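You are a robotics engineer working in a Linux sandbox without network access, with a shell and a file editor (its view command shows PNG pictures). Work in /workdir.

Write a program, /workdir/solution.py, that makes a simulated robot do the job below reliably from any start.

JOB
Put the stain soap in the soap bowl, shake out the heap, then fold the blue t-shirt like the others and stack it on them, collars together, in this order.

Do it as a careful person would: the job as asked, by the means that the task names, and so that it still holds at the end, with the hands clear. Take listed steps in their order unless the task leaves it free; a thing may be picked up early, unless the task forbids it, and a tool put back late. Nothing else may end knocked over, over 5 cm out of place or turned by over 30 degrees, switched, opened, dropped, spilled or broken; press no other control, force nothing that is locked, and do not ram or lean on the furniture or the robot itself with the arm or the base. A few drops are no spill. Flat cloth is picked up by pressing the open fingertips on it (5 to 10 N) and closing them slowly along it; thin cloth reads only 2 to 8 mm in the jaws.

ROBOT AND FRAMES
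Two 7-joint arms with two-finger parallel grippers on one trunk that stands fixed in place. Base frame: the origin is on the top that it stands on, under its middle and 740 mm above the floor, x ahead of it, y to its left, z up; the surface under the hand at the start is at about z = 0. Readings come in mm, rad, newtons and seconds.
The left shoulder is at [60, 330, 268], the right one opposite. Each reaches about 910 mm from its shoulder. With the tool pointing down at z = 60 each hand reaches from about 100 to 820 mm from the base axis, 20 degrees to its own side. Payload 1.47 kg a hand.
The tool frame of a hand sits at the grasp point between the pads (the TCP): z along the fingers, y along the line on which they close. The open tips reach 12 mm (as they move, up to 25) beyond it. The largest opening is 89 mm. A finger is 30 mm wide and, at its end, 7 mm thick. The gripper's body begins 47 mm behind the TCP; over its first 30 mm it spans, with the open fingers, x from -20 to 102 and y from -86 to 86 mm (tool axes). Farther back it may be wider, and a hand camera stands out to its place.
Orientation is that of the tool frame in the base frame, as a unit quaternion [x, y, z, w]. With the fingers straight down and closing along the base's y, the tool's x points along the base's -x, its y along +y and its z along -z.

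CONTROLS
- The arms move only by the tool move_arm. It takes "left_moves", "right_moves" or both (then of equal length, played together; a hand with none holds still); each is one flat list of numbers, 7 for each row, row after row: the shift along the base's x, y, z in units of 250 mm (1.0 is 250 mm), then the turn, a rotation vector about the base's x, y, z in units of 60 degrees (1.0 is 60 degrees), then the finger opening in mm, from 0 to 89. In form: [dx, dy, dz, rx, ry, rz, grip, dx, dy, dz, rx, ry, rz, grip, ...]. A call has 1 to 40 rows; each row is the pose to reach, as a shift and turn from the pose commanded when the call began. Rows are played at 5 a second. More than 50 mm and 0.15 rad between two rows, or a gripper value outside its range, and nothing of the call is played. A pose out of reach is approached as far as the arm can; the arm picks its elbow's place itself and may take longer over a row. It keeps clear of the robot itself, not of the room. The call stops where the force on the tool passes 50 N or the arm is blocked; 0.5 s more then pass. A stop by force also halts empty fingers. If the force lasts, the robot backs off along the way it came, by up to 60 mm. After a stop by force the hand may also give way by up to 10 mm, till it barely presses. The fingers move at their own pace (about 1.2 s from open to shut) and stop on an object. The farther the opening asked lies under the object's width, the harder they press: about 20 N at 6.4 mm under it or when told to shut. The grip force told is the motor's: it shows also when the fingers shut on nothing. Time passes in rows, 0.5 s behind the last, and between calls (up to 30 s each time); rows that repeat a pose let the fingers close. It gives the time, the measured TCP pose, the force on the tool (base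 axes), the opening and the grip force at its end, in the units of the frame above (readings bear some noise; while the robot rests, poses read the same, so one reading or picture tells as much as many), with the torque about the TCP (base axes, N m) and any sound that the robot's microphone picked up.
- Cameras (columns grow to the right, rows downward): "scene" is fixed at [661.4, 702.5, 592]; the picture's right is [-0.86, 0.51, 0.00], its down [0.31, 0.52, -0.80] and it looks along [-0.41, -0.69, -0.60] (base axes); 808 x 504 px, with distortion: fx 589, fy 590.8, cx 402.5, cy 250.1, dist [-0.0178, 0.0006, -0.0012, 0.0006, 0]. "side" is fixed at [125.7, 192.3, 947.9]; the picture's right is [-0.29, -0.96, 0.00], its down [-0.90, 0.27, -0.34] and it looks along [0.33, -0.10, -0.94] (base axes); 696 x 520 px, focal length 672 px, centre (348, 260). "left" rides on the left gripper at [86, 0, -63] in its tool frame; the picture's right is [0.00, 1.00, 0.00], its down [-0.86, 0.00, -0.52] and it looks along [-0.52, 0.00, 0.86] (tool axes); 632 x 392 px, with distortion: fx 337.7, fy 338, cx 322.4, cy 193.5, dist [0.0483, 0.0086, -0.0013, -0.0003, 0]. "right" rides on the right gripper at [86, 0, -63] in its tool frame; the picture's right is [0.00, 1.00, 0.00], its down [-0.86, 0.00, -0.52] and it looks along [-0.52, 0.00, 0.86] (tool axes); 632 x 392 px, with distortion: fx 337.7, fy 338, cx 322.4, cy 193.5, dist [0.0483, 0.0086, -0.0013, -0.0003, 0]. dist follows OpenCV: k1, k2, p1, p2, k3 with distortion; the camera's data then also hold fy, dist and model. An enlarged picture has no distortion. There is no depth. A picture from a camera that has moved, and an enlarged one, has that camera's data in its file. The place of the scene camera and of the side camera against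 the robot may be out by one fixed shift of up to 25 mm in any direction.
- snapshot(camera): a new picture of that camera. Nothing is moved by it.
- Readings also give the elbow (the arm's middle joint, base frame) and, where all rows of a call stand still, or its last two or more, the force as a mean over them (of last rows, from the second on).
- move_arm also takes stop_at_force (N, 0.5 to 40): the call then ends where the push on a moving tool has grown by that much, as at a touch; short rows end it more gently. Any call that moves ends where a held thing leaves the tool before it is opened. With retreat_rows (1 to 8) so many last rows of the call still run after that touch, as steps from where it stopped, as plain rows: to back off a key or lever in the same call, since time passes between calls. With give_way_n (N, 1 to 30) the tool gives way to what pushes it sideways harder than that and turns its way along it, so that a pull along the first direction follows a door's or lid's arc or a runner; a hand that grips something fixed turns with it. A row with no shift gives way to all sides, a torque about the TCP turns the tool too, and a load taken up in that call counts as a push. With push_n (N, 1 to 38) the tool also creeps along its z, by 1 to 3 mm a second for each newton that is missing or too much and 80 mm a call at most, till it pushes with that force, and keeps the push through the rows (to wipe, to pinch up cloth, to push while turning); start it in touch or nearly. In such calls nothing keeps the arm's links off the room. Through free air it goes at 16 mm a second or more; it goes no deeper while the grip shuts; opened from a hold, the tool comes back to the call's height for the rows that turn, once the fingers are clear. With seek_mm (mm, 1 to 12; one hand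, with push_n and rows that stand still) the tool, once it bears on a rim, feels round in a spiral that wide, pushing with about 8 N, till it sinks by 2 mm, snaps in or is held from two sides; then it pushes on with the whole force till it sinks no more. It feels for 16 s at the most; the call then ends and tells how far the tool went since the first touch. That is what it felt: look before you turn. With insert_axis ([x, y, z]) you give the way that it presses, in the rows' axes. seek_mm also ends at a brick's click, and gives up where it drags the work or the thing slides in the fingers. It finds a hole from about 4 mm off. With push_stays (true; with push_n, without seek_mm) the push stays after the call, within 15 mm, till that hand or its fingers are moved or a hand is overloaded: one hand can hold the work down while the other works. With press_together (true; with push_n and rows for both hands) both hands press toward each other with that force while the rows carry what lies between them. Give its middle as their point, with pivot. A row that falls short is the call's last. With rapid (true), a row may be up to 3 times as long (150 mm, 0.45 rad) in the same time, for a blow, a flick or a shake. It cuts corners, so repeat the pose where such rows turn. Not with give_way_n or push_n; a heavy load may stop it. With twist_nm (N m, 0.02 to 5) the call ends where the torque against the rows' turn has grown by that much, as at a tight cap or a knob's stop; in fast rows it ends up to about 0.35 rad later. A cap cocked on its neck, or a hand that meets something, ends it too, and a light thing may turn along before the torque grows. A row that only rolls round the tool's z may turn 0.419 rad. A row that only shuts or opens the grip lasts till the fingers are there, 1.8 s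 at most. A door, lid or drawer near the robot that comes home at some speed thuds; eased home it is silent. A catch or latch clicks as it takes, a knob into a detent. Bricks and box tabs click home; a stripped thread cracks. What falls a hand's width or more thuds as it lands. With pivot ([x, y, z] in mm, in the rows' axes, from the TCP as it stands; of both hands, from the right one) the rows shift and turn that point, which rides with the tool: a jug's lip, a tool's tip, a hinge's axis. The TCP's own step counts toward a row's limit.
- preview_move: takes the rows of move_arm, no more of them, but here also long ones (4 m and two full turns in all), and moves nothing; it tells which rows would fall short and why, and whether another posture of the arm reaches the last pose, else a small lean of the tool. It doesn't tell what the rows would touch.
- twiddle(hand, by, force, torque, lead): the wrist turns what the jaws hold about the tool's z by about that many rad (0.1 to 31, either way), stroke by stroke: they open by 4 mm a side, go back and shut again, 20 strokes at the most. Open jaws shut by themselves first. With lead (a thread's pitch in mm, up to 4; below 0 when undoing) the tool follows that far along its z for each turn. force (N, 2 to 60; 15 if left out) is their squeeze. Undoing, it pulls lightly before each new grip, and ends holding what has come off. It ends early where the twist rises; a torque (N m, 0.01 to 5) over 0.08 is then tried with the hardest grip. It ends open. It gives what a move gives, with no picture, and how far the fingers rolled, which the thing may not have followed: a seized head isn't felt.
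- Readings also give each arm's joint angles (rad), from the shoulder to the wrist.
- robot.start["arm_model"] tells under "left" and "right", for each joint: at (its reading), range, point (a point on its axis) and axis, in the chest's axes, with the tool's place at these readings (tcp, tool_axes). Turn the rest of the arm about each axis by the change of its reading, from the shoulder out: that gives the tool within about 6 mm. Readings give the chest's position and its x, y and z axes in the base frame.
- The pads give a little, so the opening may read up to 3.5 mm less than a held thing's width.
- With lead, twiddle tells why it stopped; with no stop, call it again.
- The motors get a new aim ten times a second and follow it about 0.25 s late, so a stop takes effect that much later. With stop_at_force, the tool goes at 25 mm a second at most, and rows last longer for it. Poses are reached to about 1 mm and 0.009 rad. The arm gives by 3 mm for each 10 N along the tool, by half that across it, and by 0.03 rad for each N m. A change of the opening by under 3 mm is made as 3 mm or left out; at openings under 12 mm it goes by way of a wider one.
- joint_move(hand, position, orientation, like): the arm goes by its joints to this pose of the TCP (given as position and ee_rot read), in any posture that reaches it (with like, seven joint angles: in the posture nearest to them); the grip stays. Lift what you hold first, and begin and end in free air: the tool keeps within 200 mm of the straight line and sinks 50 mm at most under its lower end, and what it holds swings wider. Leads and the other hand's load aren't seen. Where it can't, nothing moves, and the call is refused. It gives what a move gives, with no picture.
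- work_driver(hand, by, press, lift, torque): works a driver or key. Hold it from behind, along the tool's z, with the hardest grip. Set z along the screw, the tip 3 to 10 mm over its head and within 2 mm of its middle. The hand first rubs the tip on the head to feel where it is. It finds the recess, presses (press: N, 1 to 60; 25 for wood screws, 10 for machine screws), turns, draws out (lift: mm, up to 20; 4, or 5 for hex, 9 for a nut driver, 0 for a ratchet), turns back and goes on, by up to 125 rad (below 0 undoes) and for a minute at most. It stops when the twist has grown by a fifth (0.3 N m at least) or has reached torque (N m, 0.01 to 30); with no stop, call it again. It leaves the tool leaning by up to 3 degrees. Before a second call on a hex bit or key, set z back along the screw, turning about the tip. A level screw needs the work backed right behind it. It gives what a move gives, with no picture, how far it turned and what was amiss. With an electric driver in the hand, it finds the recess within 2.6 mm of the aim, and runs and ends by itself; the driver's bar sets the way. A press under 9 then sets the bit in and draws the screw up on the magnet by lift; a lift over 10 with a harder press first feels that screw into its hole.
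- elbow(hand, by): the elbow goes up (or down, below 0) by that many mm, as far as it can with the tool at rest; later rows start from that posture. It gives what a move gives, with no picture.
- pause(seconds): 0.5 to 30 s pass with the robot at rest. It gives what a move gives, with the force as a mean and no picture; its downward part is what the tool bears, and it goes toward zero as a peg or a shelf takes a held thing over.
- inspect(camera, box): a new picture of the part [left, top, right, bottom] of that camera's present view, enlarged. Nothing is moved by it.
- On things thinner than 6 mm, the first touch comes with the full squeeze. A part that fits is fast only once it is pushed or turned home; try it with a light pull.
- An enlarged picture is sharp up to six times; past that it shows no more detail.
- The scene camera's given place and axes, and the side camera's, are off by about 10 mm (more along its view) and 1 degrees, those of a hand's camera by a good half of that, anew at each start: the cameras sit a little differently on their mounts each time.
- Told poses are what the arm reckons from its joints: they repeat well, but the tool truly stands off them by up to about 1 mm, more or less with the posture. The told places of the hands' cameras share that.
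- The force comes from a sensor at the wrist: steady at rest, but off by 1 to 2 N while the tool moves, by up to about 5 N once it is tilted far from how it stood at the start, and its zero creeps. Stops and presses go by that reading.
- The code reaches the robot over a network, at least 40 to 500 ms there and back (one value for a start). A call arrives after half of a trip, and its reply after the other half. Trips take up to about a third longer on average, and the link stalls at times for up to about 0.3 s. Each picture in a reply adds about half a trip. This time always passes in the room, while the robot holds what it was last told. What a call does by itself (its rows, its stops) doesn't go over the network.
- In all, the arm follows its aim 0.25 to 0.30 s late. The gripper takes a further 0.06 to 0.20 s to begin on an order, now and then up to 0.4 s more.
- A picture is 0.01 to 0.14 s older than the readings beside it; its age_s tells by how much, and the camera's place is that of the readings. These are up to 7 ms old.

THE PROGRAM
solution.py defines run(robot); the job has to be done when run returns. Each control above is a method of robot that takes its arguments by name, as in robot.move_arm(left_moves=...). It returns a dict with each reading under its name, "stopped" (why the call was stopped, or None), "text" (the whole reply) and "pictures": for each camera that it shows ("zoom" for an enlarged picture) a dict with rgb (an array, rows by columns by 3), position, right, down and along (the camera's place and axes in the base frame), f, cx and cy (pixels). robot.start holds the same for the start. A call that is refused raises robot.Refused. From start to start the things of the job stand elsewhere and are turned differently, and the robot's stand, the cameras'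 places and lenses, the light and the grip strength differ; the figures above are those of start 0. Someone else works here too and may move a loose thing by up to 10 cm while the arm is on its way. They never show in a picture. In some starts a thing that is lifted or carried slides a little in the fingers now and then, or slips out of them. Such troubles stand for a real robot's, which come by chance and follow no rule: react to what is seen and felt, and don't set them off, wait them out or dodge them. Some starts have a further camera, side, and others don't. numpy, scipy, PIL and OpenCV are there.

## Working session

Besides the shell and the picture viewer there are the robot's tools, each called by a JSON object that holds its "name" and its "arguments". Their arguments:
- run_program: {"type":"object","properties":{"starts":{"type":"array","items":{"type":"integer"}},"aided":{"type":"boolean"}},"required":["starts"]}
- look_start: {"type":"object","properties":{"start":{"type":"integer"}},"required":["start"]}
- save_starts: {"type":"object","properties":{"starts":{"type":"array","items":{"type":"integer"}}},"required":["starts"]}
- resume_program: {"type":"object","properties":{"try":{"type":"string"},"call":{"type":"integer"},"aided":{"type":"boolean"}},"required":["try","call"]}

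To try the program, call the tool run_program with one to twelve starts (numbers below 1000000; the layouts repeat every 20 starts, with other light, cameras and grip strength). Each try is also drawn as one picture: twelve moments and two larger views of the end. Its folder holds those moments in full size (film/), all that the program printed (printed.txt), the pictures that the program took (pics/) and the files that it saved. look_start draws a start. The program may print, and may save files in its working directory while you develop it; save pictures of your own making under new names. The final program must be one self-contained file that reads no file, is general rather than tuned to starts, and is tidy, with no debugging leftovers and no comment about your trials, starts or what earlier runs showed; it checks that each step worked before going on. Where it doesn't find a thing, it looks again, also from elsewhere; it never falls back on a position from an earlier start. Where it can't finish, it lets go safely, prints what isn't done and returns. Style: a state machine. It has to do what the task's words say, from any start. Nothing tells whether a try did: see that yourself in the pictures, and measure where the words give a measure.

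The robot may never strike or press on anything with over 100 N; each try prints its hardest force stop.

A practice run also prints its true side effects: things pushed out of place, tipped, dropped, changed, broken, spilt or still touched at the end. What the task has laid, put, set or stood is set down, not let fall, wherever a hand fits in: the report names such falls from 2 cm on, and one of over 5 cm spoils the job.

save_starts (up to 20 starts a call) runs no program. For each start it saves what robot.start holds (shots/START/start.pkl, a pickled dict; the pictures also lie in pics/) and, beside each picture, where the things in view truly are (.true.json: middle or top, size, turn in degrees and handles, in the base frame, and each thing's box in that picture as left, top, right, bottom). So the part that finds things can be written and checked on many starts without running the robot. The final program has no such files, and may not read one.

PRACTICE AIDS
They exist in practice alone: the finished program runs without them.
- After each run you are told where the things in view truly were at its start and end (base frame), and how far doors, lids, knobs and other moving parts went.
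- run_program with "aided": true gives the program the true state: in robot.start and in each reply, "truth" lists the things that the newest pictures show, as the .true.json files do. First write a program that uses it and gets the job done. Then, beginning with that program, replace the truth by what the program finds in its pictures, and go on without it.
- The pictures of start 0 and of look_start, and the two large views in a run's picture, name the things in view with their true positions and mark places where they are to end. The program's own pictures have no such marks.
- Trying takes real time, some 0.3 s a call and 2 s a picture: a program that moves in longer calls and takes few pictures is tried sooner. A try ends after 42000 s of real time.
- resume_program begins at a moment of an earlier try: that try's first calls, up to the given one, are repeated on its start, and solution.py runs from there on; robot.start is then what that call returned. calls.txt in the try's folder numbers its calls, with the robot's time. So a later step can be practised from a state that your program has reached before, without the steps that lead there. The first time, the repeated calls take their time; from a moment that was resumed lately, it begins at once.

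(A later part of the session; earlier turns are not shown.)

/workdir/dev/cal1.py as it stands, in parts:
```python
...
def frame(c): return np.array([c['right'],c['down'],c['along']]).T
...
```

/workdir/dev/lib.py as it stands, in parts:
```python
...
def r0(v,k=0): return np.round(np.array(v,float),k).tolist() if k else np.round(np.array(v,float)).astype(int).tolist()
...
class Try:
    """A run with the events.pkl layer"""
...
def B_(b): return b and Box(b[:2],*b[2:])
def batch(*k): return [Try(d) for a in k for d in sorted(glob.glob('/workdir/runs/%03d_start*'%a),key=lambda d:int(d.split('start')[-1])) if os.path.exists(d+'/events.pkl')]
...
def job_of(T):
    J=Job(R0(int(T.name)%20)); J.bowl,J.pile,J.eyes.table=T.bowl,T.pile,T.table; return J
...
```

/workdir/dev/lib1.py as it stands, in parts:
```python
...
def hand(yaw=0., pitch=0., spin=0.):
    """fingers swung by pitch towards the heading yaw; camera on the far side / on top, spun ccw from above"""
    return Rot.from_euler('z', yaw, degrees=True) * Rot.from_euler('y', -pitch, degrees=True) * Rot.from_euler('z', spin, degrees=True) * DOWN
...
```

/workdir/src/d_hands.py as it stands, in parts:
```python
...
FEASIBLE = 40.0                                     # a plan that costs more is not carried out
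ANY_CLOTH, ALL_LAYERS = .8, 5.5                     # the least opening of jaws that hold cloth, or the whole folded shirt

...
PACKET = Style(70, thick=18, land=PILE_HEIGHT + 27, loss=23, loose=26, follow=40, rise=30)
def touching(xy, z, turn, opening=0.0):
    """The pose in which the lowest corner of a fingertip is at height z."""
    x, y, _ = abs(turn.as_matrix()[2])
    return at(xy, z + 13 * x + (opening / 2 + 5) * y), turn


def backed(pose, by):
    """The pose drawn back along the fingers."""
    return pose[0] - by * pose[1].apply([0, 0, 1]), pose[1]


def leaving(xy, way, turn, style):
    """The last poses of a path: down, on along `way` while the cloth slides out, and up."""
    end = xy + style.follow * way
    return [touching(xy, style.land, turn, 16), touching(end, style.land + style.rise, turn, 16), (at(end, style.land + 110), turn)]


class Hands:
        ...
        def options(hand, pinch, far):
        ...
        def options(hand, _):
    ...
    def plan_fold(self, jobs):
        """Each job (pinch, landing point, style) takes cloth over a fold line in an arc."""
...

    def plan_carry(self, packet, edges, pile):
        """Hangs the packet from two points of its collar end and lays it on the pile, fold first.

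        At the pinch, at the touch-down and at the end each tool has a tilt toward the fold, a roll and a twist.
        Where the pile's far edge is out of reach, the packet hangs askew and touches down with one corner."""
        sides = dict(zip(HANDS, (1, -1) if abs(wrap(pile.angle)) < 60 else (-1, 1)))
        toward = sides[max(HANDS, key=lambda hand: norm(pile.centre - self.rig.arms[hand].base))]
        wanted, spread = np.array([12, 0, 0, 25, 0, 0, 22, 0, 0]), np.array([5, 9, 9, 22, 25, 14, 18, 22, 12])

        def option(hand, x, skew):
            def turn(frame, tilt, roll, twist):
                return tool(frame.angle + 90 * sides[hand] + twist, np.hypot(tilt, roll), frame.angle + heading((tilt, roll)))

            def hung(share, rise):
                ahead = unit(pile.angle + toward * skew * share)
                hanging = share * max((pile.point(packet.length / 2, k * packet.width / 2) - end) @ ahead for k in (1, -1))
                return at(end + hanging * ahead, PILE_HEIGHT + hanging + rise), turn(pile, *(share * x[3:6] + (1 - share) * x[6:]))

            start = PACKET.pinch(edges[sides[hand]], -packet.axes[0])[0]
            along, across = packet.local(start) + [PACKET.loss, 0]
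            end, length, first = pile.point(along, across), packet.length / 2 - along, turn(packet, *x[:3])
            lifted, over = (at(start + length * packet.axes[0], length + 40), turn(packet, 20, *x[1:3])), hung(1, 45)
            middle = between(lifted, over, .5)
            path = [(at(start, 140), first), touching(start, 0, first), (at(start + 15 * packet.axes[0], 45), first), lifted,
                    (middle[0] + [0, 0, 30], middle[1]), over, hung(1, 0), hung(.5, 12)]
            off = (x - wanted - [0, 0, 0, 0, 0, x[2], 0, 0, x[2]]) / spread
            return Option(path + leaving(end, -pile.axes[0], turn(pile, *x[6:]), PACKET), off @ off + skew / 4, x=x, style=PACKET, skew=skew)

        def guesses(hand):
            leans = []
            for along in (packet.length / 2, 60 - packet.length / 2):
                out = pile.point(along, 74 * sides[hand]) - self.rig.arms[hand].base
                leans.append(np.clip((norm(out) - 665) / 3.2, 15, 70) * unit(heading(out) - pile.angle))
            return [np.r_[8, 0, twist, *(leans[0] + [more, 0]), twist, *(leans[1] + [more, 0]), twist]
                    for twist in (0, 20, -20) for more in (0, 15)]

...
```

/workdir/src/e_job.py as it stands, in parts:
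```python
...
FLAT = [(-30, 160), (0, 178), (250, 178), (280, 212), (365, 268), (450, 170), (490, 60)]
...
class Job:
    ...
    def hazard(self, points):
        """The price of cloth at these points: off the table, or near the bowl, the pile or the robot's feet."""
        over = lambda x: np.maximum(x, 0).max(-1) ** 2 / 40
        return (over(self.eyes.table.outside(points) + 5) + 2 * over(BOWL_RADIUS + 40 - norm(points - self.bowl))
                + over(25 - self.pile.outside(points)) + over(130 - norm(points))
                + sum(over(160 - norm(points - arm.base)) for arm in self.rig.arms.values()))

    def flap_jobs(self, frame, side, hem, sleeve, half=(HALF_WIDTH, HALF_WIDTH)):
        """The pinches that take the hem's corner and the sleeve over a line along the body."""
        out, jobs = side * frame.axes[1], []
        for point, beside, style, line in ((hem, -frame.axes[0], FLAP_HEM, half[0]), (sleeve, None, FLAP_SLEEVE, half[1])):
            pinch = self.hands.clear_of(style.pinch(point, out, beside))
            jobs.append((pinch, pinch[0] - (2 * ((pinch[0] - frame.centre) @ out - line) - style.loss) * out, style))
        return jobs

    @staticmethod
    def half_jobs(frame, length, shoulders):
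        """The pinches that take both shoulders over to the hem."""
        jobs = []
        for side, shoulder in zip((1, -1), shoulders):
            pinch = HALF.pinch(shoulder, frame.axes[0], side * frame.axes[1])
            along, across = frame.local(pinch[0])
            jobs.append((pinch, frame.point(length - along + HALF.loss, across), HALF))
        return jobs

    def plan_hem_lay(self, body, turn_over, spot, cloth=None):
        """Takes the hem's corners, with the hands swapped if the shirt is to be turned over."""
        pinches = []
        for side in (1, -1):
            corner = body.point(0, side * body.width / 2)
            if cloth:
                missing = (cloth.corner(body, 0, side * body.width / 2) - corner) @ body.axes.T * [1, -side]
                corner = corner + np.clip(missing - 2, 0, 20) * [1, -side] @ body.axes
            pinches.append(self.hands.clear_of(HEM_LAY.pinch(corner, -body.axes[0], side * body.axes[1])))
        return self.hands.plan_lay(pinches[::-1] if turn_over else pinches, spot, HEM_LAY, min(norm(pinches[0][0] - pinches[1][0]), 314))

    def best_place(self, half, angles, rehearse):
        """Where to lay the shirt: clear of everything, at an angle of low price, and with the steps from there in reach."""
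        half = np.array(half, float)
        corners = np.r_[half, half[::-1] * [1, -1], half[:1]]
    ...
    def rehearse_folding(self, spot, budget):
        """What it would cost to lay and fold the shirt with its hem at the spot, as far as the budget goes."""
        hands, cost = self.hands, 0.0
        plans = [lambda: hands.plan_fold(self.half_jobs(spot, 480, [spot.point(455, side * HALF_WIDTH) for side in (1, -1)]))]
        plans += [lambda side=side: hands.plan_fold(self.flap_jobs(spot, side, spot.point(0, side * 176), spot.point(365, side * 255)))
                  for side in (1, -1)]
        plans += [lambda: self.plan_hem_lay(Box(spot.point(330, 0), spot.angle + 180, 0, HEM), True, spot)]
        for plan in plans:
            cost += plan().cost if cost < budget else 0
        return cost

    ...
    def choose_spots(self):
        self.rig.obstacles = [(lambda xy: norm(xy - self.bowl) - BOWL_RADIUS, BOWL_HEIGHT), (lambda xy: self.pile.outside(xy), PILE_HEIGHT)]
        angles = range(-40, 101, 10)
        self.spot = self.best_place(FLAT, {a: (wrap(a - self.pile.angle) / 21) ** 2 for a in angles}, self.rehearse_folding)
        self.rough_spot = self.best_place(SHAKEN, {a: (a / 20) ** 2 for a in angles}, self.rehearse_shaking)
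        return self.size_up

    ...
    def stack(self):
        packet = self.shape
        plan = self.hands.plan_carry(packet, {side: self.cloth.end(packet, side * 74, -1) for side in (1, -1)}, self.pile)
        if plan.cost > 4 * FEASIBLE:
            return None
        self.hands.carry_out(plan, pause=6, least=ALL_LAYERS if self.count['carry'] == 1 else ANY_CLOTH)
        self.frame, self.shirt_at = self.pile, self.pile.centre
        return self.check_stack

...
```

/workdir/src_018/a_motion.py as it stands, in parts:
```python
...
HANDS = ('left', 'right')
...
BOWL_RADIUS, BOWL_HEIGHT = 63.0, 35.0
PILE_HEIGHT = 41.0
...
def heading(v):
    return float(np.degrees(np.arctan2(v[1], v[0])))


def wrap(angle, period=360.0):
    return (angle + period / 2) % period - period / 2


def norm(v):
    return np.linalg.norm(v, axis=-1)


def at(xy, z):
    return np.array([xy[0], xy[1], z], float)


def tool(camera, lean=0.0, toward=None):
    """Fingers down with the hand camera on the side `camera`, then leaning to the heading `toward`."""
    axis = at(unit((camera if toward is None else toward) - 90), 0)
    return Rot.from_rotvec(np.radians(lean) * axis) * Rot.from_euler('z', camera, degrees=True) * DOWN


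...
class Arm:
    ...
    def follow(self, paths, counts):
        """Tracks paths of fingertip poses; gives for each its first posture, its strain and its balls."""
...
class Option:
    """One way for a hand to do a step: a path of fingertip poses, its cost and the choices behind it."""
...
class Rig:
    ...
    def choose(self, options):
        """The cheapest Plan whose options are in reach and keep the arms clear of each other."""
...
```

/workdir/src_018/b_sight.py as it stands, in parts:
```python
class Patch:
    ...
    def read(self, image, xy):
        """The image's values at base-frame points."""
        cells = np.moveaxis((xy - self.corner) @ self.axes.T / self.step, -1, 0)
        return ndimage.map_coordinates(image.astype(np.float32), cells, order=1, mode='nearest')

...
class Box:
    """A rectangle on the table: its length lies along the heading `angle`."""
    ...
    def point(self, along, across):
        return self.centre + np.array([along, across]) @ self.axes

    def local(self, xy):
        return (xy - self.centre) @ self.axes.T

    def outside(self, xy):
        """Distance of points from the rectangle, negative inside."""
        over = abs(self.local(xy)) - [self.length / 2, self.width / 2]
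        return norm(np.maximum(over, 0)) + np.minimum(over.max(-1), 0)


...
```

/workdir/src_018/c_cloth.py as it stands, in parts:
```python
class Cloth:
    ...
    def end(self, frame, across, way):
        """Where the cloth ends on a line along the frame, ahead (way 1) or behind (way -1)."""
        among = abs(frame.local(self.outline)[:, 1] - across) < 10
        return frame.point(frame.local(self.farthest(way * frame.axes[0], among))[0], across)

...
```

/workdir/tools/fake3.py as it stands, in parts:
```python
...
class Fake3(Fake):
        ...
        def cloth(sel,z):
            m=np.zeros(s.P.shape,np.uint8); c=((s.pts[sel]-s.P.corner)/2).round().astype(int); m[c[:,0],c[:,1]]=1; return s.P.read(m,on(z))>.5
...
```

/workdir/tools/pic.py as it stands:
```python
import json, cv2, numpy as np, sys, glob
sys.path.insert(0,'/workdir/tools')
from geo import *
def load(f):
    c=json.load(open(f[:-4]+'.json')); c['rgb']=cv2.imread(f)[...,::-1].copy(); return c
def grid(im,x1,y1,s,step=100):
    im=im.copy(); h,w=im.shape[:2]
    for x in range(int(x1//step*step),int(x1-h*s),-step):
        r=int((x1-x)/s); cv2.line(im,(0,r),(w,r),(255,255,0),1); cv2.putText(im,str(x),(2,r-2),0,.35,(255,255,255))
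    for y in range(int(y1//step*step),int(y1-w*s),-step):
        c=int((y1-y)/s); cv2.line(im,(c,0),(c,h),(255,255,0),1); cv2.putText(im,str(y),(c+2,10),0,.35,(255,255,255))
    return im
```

View /workdir/view/a.png

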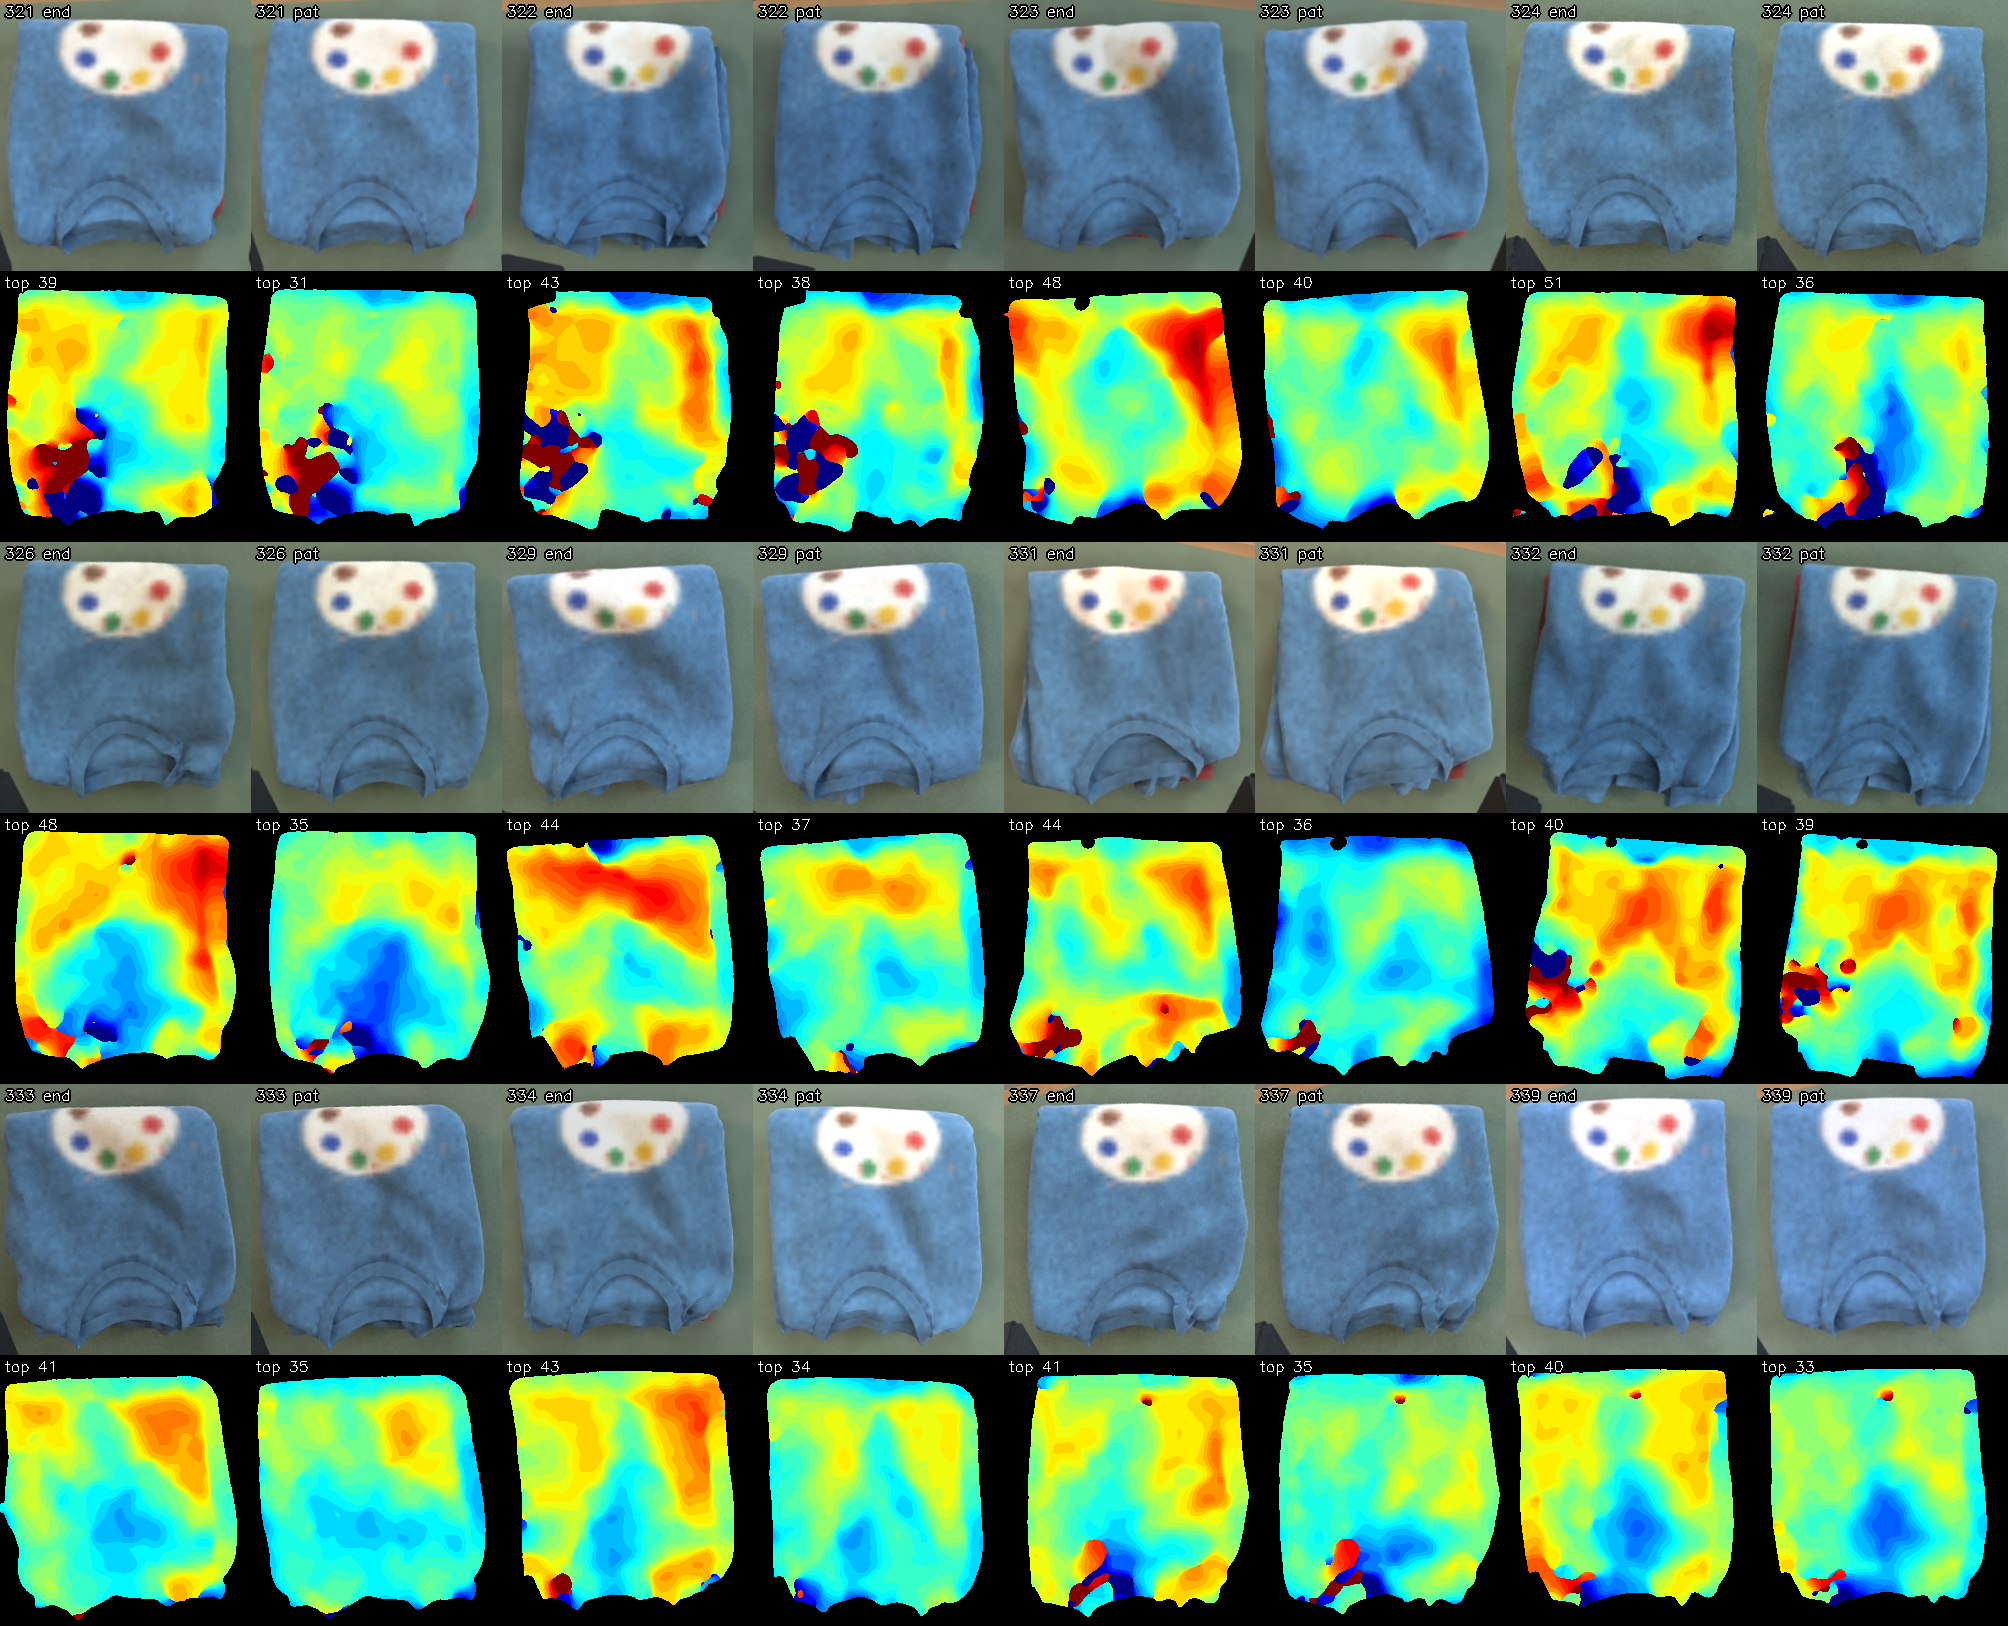

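```bash
cd /workdir && cat > dev/t_tilt.py <<'EOF'
exec(open('/workdir/dev/lib.py').read())
def setup(T):
    t=[t for t in T.takes if t['state']=='stack'][0]; J=job_of(T); J.pile=B_(t['pile']); pk=B_(t['shape'])
    J.rig.obstacles=[(lambda xy: norm(xy-J.bowl)-BOWL_RADIUS,BOWL_HEIGHT),(lambda xy:J.pile.outside(xy),PILE_HEIGHT)]
    return J,pk
if __name__=='__main__':
  for s in sys.argv[1:]:
    T=Try(s); J,pk=setup(T); plan=J.hands.plan_carry(pk,{k:pk.point(-pk.length/2,k*74) for k in (1,-1)},J.pile)
    print(s,'packet',r0([*pk.centre,pk.angle]),'cost',r0(plan.cost),{h:r0(o.x) for h,o in plan.options.items()})
    for h,o in plan.options.items():
        row=[]
        for tilt in (-5,0,4,8,12):
            side=1 if h=='left' else -1
            if abs(wrap(J.pile.angle))>60: side=-side
            t=tool(pk.angle+90*side+o.x[2],np.hypot(tilt,o.x[1]),pk.angle+heading((tilt,o.x[1]))); P=touching(o.path[1][0][:2],0,t)
            q,st,b=J.rig.arms[h].follow([[(at(P[0],140),t),P]],[2]); b=b[0]; arm=J.rig.arms[h]; hand=b[:,15:]
            row.append('%d: %.0f (base %.0f trunk %.0f q %s)'%(tilt,st[0],(85+hand[...,3]-norm(hand[...,:2]-arm.base)-np.maximum(hand[...,2]-330,0)).max(),(85+b[:,9:,3]-norm(b[:,9:,:2])).max(),r0(q[0,[3,5,6]],1)))
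        print('   ',h,r0(o.path[1][0]),' | '.join(row))
EOF
python dev/t_tilt.py 323 303 321 322 302 329 332
```

```text
323 packet [283, -113, 24] cost 54 {'left': [3, 1, 10, 68, -49, 17, 32, -30, 14], 'right': [-8, 3, -3, 11, -4, -6, 21, 5, -1]}
    left [171, -82, 0] -5: 9 (base -216 trunk -12 q [2.3, 0.9, -2.9]) | 0: 2 (base -218 trunk -4 q [2.3, 0.9, -2.8]) | 4: 4 (base -222 trunk 6 q [2.3, 0.9, -2.7]) | 8: 9 (base -226 trunk 16 q [2.3, 1.0, -2.6]) | 12: 14 (base -231 trunk 27 q [2.2, 1.0, -2.6])
    right [232, -217, 1] -5: 6 (base -15 trunk -175 q [2.9, 1.2, 1.7]) | 0: 98 (base 7 trunk -173 q [3.0, 1.2, 1.7]) | 4: 432 (base 21 trunk -173 q [3.0, 1.2, 1.7]) | 8: 910 (base 23 trunk -173 q [3.1, 1.2, 1.7]) | 12: 1755 (base 63 trunk -177 q [3.1, 1.2, 1.7])
303 packet [292, -109, 18] cost 52 {'left': [5, -5, 16, 58, -42, 16, 17, -40, 15], 'right': [-6, -4, 4, 28, 0, 12, 17, 3, 3]}
    left [182, -67, 2] -5: 86 (base -184 trunk -20 q [2.4, 0.8, -3.0]) | 0: 5 (base -183 trunk -15 q [2.4, 0.8, -2.8]) | 4: 4 (base -184 trunk -4 q [2.4, 0.8, -2.7]) | 8: 6 (base -186 trunk 7 q [2.4, 0.8, -2.6]) | 12: 10 (base -190 trunk 18 q [2.4, 0.8, -2.5])
    right [226, -208, 1] -5: 3 (base -22 trunk -157 q [2.9, 1.2, 1.9]) | 0: 11 (base -1 trunk -152 q [2.9, 1.2, 1.9]) | 4: 238 (base 15 trunk -151 q [3.0, 1.2, 2.0]) | 8: 557 (base 24 trunk -148 q [3.0, 1.2, 2.0]) | 12: 1056 (base 22 trunk -141 q [3.1, 1.2, 2.1])
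321 packet [275, 55, 30] cost 25 {'left': [-1, 0, -20, 24, -3, -21, 36, 1, -22], 'right': [6, 2, 4, 25, 10, 5, 9, 13, 5]}
    left [160, 74, 0] -5: 4 (base -62 trunk -32 q [2.8, 1.0, 2.8]) | 0: 6 (base -64 trunk -25 q [2.8, 1.0, 2.9]) | 4: 158 (base -67 trunk -19 q [2.8, 1.0, 3.0]) | 8: 450 (base -72 trunk -13 q [2.8, 1.0, 3.1]) | 12: 722 (base -78 trunk 1 q [2.7, 1.0, 3.1])
    right [234, -54, 1] -5: 0 (base -131 trunk -94 q [2.6, 1.0, 1.9]) | 0: 2 (base -111 trunk -88 q [2.7, 0.9, 1.9]) | 4: 4 (base -96 trunk -87 q [2.7, 0.8, 2.0]) | 8: 6 (base -81 trunk -84 q [2.8, 0.8, 2.0]) | 12: 8 (base -67 trunk -81 q [2.8, 0.7, 2.1])
322 packet [402, -172, 91] cost 79 {'left': [-1, -8, 19, 28, -19, 23, -15, -31, 24], 'right': [3, -12, -10, 48, -40, -9, 44, -15, -14]}
    left [478, -261, 2] -5: 0 (base -476 trunk -95 q [1.0, 1.1, 1.4]) | 0: 9 (base -494 trunk -92 q [0.7, 1.4, 1.4]) | 4: 80 (base -509 trunk -88 q [0.6, 1.4, 1.4]) | 8: 173 (base -507 trunk -86 q [0.4, 1.6, 1.4]) | 12: 270 (base -507 trunk -82 q [0.4, 1.7, 1.4])
    right [330, -264, 3] -5: 9 (base -24 trunk -182 q [2.9, 0.8, -2.5]) | 0: 16 (base -17 trunk -187 q [3.0, 0.8, -2.7]) | 4: 19 (base -13 trunk -195 q [3.0, 0.8, -2.8]) | 8: 222 (base -11 trunk -196 q [3.0, 0.8, -2.9]) | 12: 502 (base -11 trunk -197 q [3.0, 0.8, -3.0])
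302 packet [408, -163, 92] cost 73 {'left': [-1, -8, 19, 28, -19, 23, -15, -31, 24], 'right': [3, -12, -10, 48, -40, -9, 44, -15, -14]}
    left [486, -251, 2] -5: 0 (base -473 trunk -99 q [1.0, 1.1, 1.4]) | 0: 8 (base -491 trunk -96 q [0.7, 1.3, 1.4]) | 4: 72 (base -506 trunk -93 q [0.7, 1.4, 1.4]) | 8: 157 (base -505 trunk -90 q [0.4, 1.6, 1.4]) | 12: 255 (base -507 trunk -86 q [0.4, 1.7, 1.4])
    right [338, -258, 3] -5: 7 (base -33 trunk -184 q [2.9, 0.8, -2.5]) | 0: 13 (base -26 trunk -188 q [2.9, 0.8, -2.7]) | 4: 16 (base -22 trunk -195 q [3.0, 0.8, -2.8]) | 8: 301 (base -21 trunk -196 q [3.0, 0.8, -2.9]) | 12: 611 (base -21 trunk -197 q [3.0, 0.8, -3.1])
329 packet [269, -56, 10] cost 38 {'left': [3, -7, -15, 47, -21, -29, 32, -13, -18], 'right': [2, -7, 6, 30, 1, 5, 11, 11, 7]}
    left [167, 0, 2] -5: 5 (base -111 trunk -20 q [2.7, 0.8, 2.6]) | 0: 6 (base -106 trunk -13 q [2.7, 0.8, 2.7]) | 4: 12 (base -104 trunk -7 q [2.7, 0.8, 2.8]) | 8: 415 (base -104 trunk -1 q [2.7, 0.8, 2.9]) | 12: 860 (base -106 trunk 13 q [2.7, 0.8, 3.1])
    right [193, -145, 2] -5: 0 (base -54 trunk -100 q [2.8, 1.2, 2.3]) | 0: 0 (base -39 trunk -89 q [2.8, 1.1, 2.4]) | 4: 2 (base -28 trunk -79 q [2.9, 1.1, 2.4]) | 8: 7 (base -18 trunk -69 q [2.9, 1.1, 2.5]) | 12: 10 (base -9 trunk -60 q [2.9, 1.1, 2.6])
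332 packet [409, -121, 87] cost 76 {'left': [1, 4, -7, 6, -27, -2, -47, -37, -9], 'right': [9, -12, -8, 29, -45, -8, 26, -27, -9]}
    left [478, -216, 1] -5: 1 (base -473 trunk -121 q [1.0, 1.3, 0.7]) | 0: 9 (base -489 trunk -119 q [0.7, 1.5, 0.7]) | 4: 64 (base -502 trunk -116 q [0.5, 1.6, 0.7]) | 8: 154 (base -505 trunk -113 q [0.4, 1.7, 0.8]) | 12: 244 (base -505 trunk -108 q [0.4, 1.8, 0.8])
    right [330, -209, 3] -5: 4 (base -54 trunk -172 q [2.9, 0.8, -2.2]) | 0: 7 (base -41 trunk -179 q [2.9, 0.8, -2.4]) | 4: 10 (base -32 trunk -184 q [2.9, 0.7, -2.5]) | 8: 14 (base -25 trunk -187 q [3.0, 0.7, -2.6]) | 12: 19 (base -19 trunk -186 q [3.0, 0.7, -2.7])
```

```bash
cd /workdir && rm -rf src_019 && cp -r src src_019 && python - <<'EOF'
def sub(f,a,b):
    s=open(f).read(); assert s.count(a)==1,(f,a,s.count(a)); open(f,'w').write(s.replace(a,b))
d='src/d_hands.py'; e='src/e_job.py'
s=open(d).read(); i=s.index('    def plan_carry(')
s=s[:i]+'''    @staticmethod
    def carrying_sides(pile):
        """The side of the packet that each hand takes."""
        return dict(zip(HANDS, (1, -1) if abs(wrap(pile.angle)) < 60 else (-1, 1)))

    def plan_packet_pinch(self, hem, pile):
        """The carry's first part alone, for a packet whose open end lies at this frame."""
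        def options(side):
            point, found = hem.point(25, side * HOLD), []
            for tilt, roll, twist in itertools.product((-4, 1, 6), (0, 7, -7), (0, 15, -15)):
                turn = tilted(hem.angle, side, tilt, roll, twist)
                found.append(Option([(at(point, 140), turn), touching(point, 0, turn)], (6 - tilt) ** 2 / 5 + abs(roll) / 7 + abs(twist) / 5))
            return found

        return self.rig.choose({hand: options(side) for hand, side in self.carrying_sides(pile).items()})

'''+s[i:]
open(d,'w').write(s)
sub(d,"""        sides = dict(zip(HANDS, (1, -1) if abs(wrap(pile.angle)) < 60 else (-1, 1)))
""","""        sides = self.carrying_sides(pile)
""")
sub(d,"""            def turn(frame, tilt, roll, twist):
                return tool(frame.angle + 90 * sides[hand] + twist, np.hypot(tilt, roll), frame.angle + heading((tilt, roll)))
""","""            def turn(frame, *angles):
                return tilted(frame.angle, sides[hand], *angles)
""")
sub(d,"pile.point(along, 74 * sides[hand])","pile.point(along, HOLD * sides[hand])")
sub(d,"""def backed(pose, by):""","""def tilted(angle, side, tilt, roll, twist):
    \"\"\"Jaws that close along a heading, the camera on one side, tilted ahead, rolled to the left and twisted.\"\"\"
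    return tool(angle + 90 * side + twist, np.hypot(tilt, roll), angle + heading((tilt, roll)))


def backed(pose, by):""")
sub(d,"""ANY_CLOTH, ALL_LAYERS""","""HOLD = 74.0                                         # the folded shirt is held this far to each side of its middle
ANY_CLOTH, ALL_LAYERS""")
sub(d,"""            return Option(path + leaving(end, -pile.axes[0], turn(pile, *x[6:]), PACKET), off @ off + skew / 4, x=x, style=PACKET, skew=skew)""",
"""            cost = off @ off + min(x[0] - 2, 0) ** 2 / 3 + skew / 4
            return Option(path + leaving(end, -pile.axes[0], turn(pile, *x[6:]), PACKET), cost, x=x, style=PACKET, skew=skew)""")
sub(e,"self.cloth.end(packet, side * 74, -1)","self.cloth.end(packet, side * HOLD, -1)")
sub(e,"""        plans = [lambda: hands.plan_fold(self.half_jobs(""","""        plans = [lambda: hands.plan_packet_pinch(spot, self.pile)]
        plans += [lambda: hands.plan_fold(self.half_jobs(""")
EOF
cat > dev/t_spots.py <<'EOF'
exec(open('/workdir/dev/lib.py').read())
seen=set()
for T in batch(19,18):
    k=int(T.name)%20
    if k in seen or (sys.argv[1:] and str(k) not in sys.argv[1:]): continue
    seen.add(k); J=job_of(T); t=time.time(); J.choose_spots(); t=time.time()-t; old=B_([e for e in T.E if e['kind']=='spot'][0]['box']); row=[]
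    for s in (old,J.spot):
        H=J.hands; pk=Box(s.point(116,0),s.angle,236,205); c=H.plan_carry(pk,{k:pk.point(-pk.length/2,k*74) for k in (1,-1)},J.pile)
        half=np.array(FLAT,float); out=np.r_[half,half*[1,-1]]@s.axes+s.centre
        row.append('%-16s haz %3.0f pinch %3.0f rest %3.0f carry %3.0f L %-14s R %-14s'%(r0([*s.centre,s.angle]),J.hazard(out),H.plan_packet_pinch(s,J.pile).cost,J.rehearse_folding(s,1e9)-H.plan_packet_pinch(s,J.pile).cost,c.cost,*[r0(o.x[:3]) for o in c.options.values()]))
    print('%2d %4.1fs'%(k,t),' | '.join(row),flush=True)
EOF
timeout 570 python dev/t_spots.py
```

```text
 1 11.3s [190, 20, 30]    haz   0 pinch  10 rest  58 carry  22 L [2, 0, -21]    R [5, 2, 0]      | [190, 20, 30]    haz   0 pinch  10 rest  58 carry  22 L [2, 0, -21]    R [5, 2, 0]     
 2 17.3s [410, -270, 90]  haz   0 pinch  33 rest  30 carry  72 L [2, -9, 0]     R [8, -16, -15]  | [400, -220, 90]  haz   0 pinch  15 rest  30 carry  58 L [7, -5, 2]     R [5, -12, -3]  
 3 17.2s [210, -140, 20]  haz   1 pinch  17 rest  57 carry  47 L [5, -5, 16]    R [0, -3, 0]     | [210, -140, 20]  haz   1 pinch  17 rest  57 carry  47 L [5, -5, 16]    R [0, -3, 0]    
 4  8.4s [190, 30, 10]    haz   0 pinch  14 rest  20 carry  17 L [5, -2, -11]   R [7, 0, 3]      | [190, 30, 10]    haz   0 pinch  14 rest  20 carry  17 L [5, -2, -11]   R [7, 0, 3]     
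 6 14.6s [180, -10, 0]    haz   0 pinch  14 rest  21 carry  21 L [5, -5, -11]   R [8, -2, 9]     | [180, -10, 0]    haz   0 pinch  14 rest  21 carry  21 L [5, -5, -11]   R [8, -2, 9]    
 9 16.7s [190, -80, 10]   haz   1 pinch  16 rest  31 carry  37 L [3, -7, -13]   R [3, -4, 4]     | [190, -80, 10]   haz   1 pinch  16 rest  31 carry  37 L [3, -7, -13]   R [3, -4, 4]    
11 21.5s [160, -10, 0]    haz   0 pinch  17 rest  21 carry  36 L [8, -6, -17]   R [8, -3, 10]    | [190, -50, 0]    haz   0 pinch  15 rest  22 carry  34 L [8, -5, -17]   R [7, -3, 5]    
12 18.8s [420, -210, 90]  haz   0 pinch  15 rest  31 carry  68 L [2, 6, -7]     R [7, -10, -9]   | [420, -210, 90]  haz   0 pinch  15 rest  31 carry  68 L [2, 6, -7]     R [7, -10, -9]  
13 21.4s [190, -50, 0]    haz   1 pinch  15 rest  22 carry  41 L [8, -5, -12]   R [6, -2, 2]     | [190, -60, 10]   haz   0 pinch  15 rest  22 carry  43 L [4, 0, -12]    R [3, 2, 0]     
14  9.5s [160, -50, 0]    haz  15 pinch  19 rest  38 carry  30 L [9, -5, -18]   R [4, -3, 2]     | [160, -40, 0]    haz  12 pinch  17 rest  30 carry  30 L [8, -5, -17]   R [7, -2, 5]    
17 23.8s [170, 30, 0]     haz   0 pinch  15 rest  23 carry  25 L [5, -2, -14]   R [9, 0, 11]     | [170, 30, 0]     haz   0 pinch  15 rest  23 carry  25 L [5, -2, -14]   R [9, 0, 11]    
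19 25.6s [190, 40, 0]     haz   0 pinch  14 rest  18 carry  27 L [4, -2, -2]    R [7, -1, 7]     | [190, 40, 0]     haz   0 pinch  14 rest  18 carry  27 L [4, -2, -2]    R [7, -1, 7]    
 0  8.7s [200, 40, 10]    haz   2 pinch  14 rest  25 carry  15 L [5, 0, -7]     R [8, 2, 3]      | [200, 40, 10]    haz   2 pinch  14 rest  25 carry  15 L [5, 0, -7]     R [8, 2, 3]     
 5 23.4s [190, -80, 10]   haz   1 pinch  16 rest  32 carry  44 L [7, -3, -18]   R [4, -3, 1]     | [190, -80, 10]   haz   1 pinch  16 rest  32 carry  44 L [7, -3, -18]   R [4, -3, 1]    
 7 13.1s [150, -10, 0]    haz   3 pinch  17 rest  24 carry  27 L [7, -3, -12]   R [7, -2, 10]    | [150, -10, 0]    haz   3 pinch  17 rest  24 carry  27 L [7, -3, -12]   R [7, -2, 10]   
 8 12.8s [190, -30, -10]  haz   1 pinch  14 rest  20 carry  40 L [8, -10, -2]   R [6, -6, 9]     | [190, -30, -10]  haz   1 pinch  14 rest  20 carry  40 L [8, -10, -2]   R [6, -6, 9]    
10 18.9s [200, 0, 10]     haz   2 pinch  14 rest  18 carry  20 L [4, -2, -6]    R [5, 3, 0]      | [200, 0, 10]     haz   2 pinch  14 rest  18 carry  20 L [4, -2, -6]    R [5, 3, 0]     
15 28.6s [210, -100, 20]  haz   1 pinch  14 rest  42 carry  31 L [12, 3, 18]    R [3, 4, 2]      | [250, -160, 50]  haz   2 pinch   4 rest  48 carry  21 L [5, -8, 6]     R [10, 11, 0]   
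16 13.8s [180, 30, 20]    haz   7 pinch  13 rest  49 carry  19 L [4, 0, -16]    R [8, 2, 1]      | [180, 30, 20]    haz   7 pinch  13 rest  49 carry  19 L [4, 0, -16]    R [8, 2, 1]     
18  6.3s [160, 20, 20]    haz   8 pinch  13 rest  37 carry  20 L [13, 0, 25]    R [4, 2, 4]      | [160, 20, 20]    haz   8 pinch  13 rest  37 carry  20 L [13, 0, 25]    R [4, 2, 4]     
```

```bash
cd /workdir && python - <<'EOF'
exec(open('/workdir/dev/lib.py').read())
D=[]
for T in batch(17,18,19):
    S=B_([e for e in T.E if e['kind']=='spot'][0]['box'])
    for t in [t for t in T.takes if t['state']=='stack'][:1]:
        p=np.mean([q[1][0][:2] for q in t['paths'].values()],0); D.append([*S.local(p),B_(t['shape']).angle-S.angle]); print(T.name,r0(D[-1]),end='; ')
print(); print(np.mean(D,0),np.std(D,0))
EOF
```

```text
102 [-11, 5, 1]; 104 [1, 1, -2]; 106 [-6, 5, -2]; 109 [-10, 3, -2]; 111 [-11, -6, 4]; 112 [-6, -8, 2]; 113 [-3, 10, -5]; 114 [4, -2, 1]; 117 [-3, 0, 2]; 122 [20, 24, -6]; 299 [-9, -2, 2]; 300 [-7, -4, -1]; 301 [-9, -2, -2]; 302 [15, -2, 2]; 303 [-5, 5, -2]; 305 [-9, 8, -4]; 307 [1, 0, 3]; 308 [-8, -3, 0]; 310 [-3, -1, 0]; 312 [11, 3, -5]; 315 [-7, 9, 0]; 316 [-3, -14, -2]; 318 [3, -7, 1]; 321 [1, -12, 0]; 322 [5, 6, 1]; 323 [-10, -6, 4]; 324 [-25, -9, -2]; 326 [-6, -1, 2]; 329 [-8, 9, 0]; 331 [22, -18, 5]; 332 [-3, 16, -3]; 333 [-7, 3, -1]; 334 [-1, 0, 3]; 337 [-5, 11, 0]; 339 [-9, 10, 4]; 
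[-2.90124798  0.92500408 -0.03142857] [9.1370348  8.38621242 2.74525788]
```

```bash
cd /workdir && sed -i 's/hem.point(25, side \* HOLD)/hem.point(-5, side * HOLD)/' src/d_hands.py && sed -i 's/pk=Box(s.point(116,0)/pk=Box(s.point(85,0)/' dev/t_spots.py && (timeout 570 python dev/t_spots.py 0 1 2 3 4 5 6 7 8 9 > /tmp/s1.txt & timeout 570 python dev/t_spots.py 10 11 12 13 14 15 16 17 18 19 > /tmp/s2.txt; wait; sort -n /tmp/s1.txt /tmp/s2.txt)
```

```text
 0  8.6s [200, 40, 10]    haz   2 pinch  15 rest  25 carry  18 L [4, 0, -12]    R [8, 2, 3]      | [200, 40, 10]    haz   2 pinch  15 rest  25 carry  18 L [4, 0, -12]    R [8, 2, 3]     
 1 12.6s [190, 20, 30]    haz   0 pinch   9 rest  58 carry  28 L [0, 5, -22]    R [5, 6, 2]      | [190, 20, 30]    haz   0 pinch   9 rest  58 carry  28 L [0, 5, -22]    R [5, 6, 2]     
 2 19.6s [410, -270, 90]  haz   0 pinch  46 rest  30 carry  89 L [0, -12, 3]    R [3, -16, -6]   | [400, -220, 90]  haz   0 pinch  23 rest  30 carry  72 L [3, -3, 7]     R [0, -12, -10] 
 3 17.9s [210, -140, 20]  haz   1 pinch  26 rest  57 carry  58 L [3, -7, 13]    R [2, -7, 2]     | [210, -140, 20]  haz   1 pinch  26 rest  57 carry  58 L [3, -7, 13]    R [2, -7, 2]    
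 4  9.6s [190, 30, 10]    haz   0 pinch  15 rest  20 carry  19 L [5, 0, -13]    R [7, 0, 3]      | [190, 30, 10]    haz   0 pinch  15 rest  20 carry  19 L [5, 0, -13]    R [7, 0, 3]     
 5 22.0s [190, -80, 10]   haz   1 pinch  20 rest  32 carry  46 L [6, -7, 26]    R [2, -8, 4]     | [190, -80, 10]   haz   1 pinch  20 rest  32 carry  46 L [6, -7, 26]    R [2, -8, 4]    
 6 15.5s [180, -10, 0]    haz   0 pinch  17 rest  21 carry  22 L [5, -5, -11]   R [8, -2, 11]    | [180, -10, 0]    haz   0 pinch  17 rest  21 carry  22 L [5, -5, -11]   R [8, -2, 11]   
 7 11.6s [150, -10, 0]    haz   3 pinch  17 rest  24 carry  30 L [7, -5, -16]   R [8, -3, 16]    | [150, -10, 0]    haz   3 pinch  17 rest  24 carry  30 L [7, -5, -16]   R [8, -3, 16]   
 8 10.4s [190, -30, -10]  haz   1 pinch  15 rest  20 carry  43 L [7, -10, -6]   R [8, -6, 18]    | [190, -30, -10]  haz   1 pinch  15 rest  20 carry  43 L [7, -10, -6]   R [8, -6, 18]   
 9 17.5s [190, -80, 10]   haz   1 pinch  20 rest  31 carry  37 L [1, -12, -9]   R [4, -9, 3]     | [190, -80, 10]   haz   1 pinch  20 rest  31 carry  37 L [1, -12, -9]   R [4, -9, 3]    
10 17.7s [200, 0, 10]     haz   2 pinch  15 rest  18 carry  22 L [5, 0, -16]    R [5, 4, 4]      | [200, 0, 10]     haz   2 pinch  15 rest  18 carry  22 L [5, 0, -16]    R [5, 4, 4]     
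11 19.2s [160, -10, 0]    haz   0 pinch  17 rest  21 carry  37 L [8, -4, -17]   R [8, -2, 14]    | [160, -10, 0]    haz   0 pinch  17 rest  21 carry  37 L [8, -4, -17]   R [8, -2, 14]   
12 20.6s [420, -210, 90]  haz   0 pinch  26 rest  31 carry  74 L [3, -2, -5]    R [6, -11, -9]   | [420, -210, 90]  haz   0 pinch  26 rest  31 carry  74 L [3, -2, -5]    R [6, -11, -9]  
13 21.8s [190, -50, 0]    haz   1 pinch  19 rest  22 carry  42 L [4, -5, -12]   R [3, -2, 5]     | [190, -60, 10]   haz   0 pinch  17 rest  22 carry  43 L [3, -7, -12]   R [6, -6, 1]    
14  9.5s [160, -50, 0]    haz  15 pinch  20 rest  38 carry  33 L [4, -7, -18]   R [6, -6, 8]     | [160, -40, 0]    haz  12 pinch  20 rest  30 carry  32 L [5, -5, -15]   R [6, -4, 8]    
15 25.6s [210, -100, 20]  haz   1 pinch  16 rest  42 carry  33 L [8, -9, 15]    R [0, -6, -1]    | [210, -100, 20]  haz   1 pinch  16 rest  42 carry  33 L [8, -9, 15]    R [0, -6, -1]   
16 12.8s [180, 30, 20]    haz   7 pinch  13 rest  49 carry  21 L [3, -1, -19]   R [8, 2, 0]      | [180, 30, 20]    haz   7 pinch  13 rest  49 carry  21 L [3, -1, -19]   R [8, 2, 0]     
17 25.8s [170, 30, 0]     haz   0 pinch  18 rest  23 carry  27 L [2, 0, -11]    R [4, 2, 7]      | [170, 30, 0]     haz   0 pinch  18 rest  23 carry  27 L [2, 0, -11]    R [4, 2, 7]     
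18  6.3s [160, 20, 20]    haz   8 pinch  12 rest  37 carry  20 L [8, 0, 20]     R [7, 2, 3]      | [160, 20, 20]    haz   8 pinch  12 rest  37 carry  20 L [8, 0, 20]     R [7, 2, 3]     
19 25.3s [190, 40, 0]     haz   0 pinch  17 rest  18 carry  31 L [3, 0, -9]     R [8, 2, 13]     | [190, 40, 0]     haz   0 pinch  17 rest  18 carry  31 L [3, 0, -9]     R [8, 2, 13]    
```

```bash
cd /workdir && cat dev/seq.py && python dev/seq.py 6 331 322 323 && grep -h "^MEASURE\|^STATE" runs/019_start331/log.txt | cut -c1-150
```

```text
exec(open('/workdir/dev/lib.py').read())
I=[]; cols=int(sys.argv[1])
for a in sys.argv[2:]:
    T=Try(a); L=T.looks
    for i,e in enumerate(L):
        v=T.view(e['n'])
        try: c=Cloth(v,T.table,e['z'])
        except Trouble: continue
        q,im=pic(v,c,310,2.,e['z'],outline=False); t=T.truth(e['n']); nxt=L[i+1]['n'] if i+1<len(L) else 1e9; st=''
        for x in [k for k in T.takes if e['n']<=k['n']<nxt][:1]:
            st=x['state']
            for h,p in x['paths'].items():
                d=Rot.from_quat(p[1][1]).apply([0,1,0])[:2]*22
                cv2.line(im,*[tuple(px(q,p[1][0][:2]+s*d).tolist()) for s in(1,-1)],(255,255,255) if h=='left' else (255,0,255),2)
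        if t:
            for k,p in enumerate(t['own_corners']): cv2.circle(im,tuple(px(q,np.array(p[:2])).tolist()),3,(255,0,0) if k<2 else (0,255,0),-1)
        I.append(label(im,'%s %d %s'%(T.name,e['n'],st)))
sheet(I,cols,'/workdir/view/a.png')
STATE survey n 0 t 0.0 real 0 03:01:05
STATE put_soap n 22 t 28.3 real 98 03:02:43
STATE check_soap n 37 t 56.3 real 199 03:04:24
STATE size_up n 39 t 60.6 real 290 03:05:54
STATE shake_out n 43 t 92.1 real 371 03:07:15
STATE size_up n 57 t 128.3 real 1228 03:21:33
STATE shake_out n 60 t 132.4 real 1244 03:21:48
STATE size_up n 72 t 166.8 real 2299 03:39:23
STATE lay_flat n 79 t 179.6 real 2345 03:40:09
STATE size_up n 90 t 214.2 real 3076 03:52:21
STATE fold_side n 95 t 224.3 real 3109 03:52:54
STATE check_sides n 104 t 245.1 real 3482 03:59:07
STATE fold_side n 109 t 255.1 real 3515 03:59:40
STATE check_sides n 118 t 279.9 real 4087 04:09:12
MEASURE check_sides [370.1, -9.8, 3.6, 462.4, 185.1] out 13 excess -9 pile [512.0, -503.2, 11.2, 226.2, 202.4] rel [-44, 511]
STATE fold_half n 128 t 296.7 real 4148 04:10:13
STATE check_packet n 137 t 322.0 real 4682 04:19:07
MEASURE check_packet [256.8, -21.0, 5.3, 227.1, 213.8] out 5 excess -10 pile [511.9, -502.2, 11.5, 227.0, 205.4] rel [-154, 522]
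STATE stack n 149 t 338.1 real 4738 04:20:02
STATE check_stack n 159 t 371.9 real 5708 04:36:12
MEASURE check_stack [510.5, -502.6, 13.3, 224.4, 216.3] out 15 excess -0 pile [511.9, -502.2, 11.5, 227.0, 205.4] rel [-1, 0]
```

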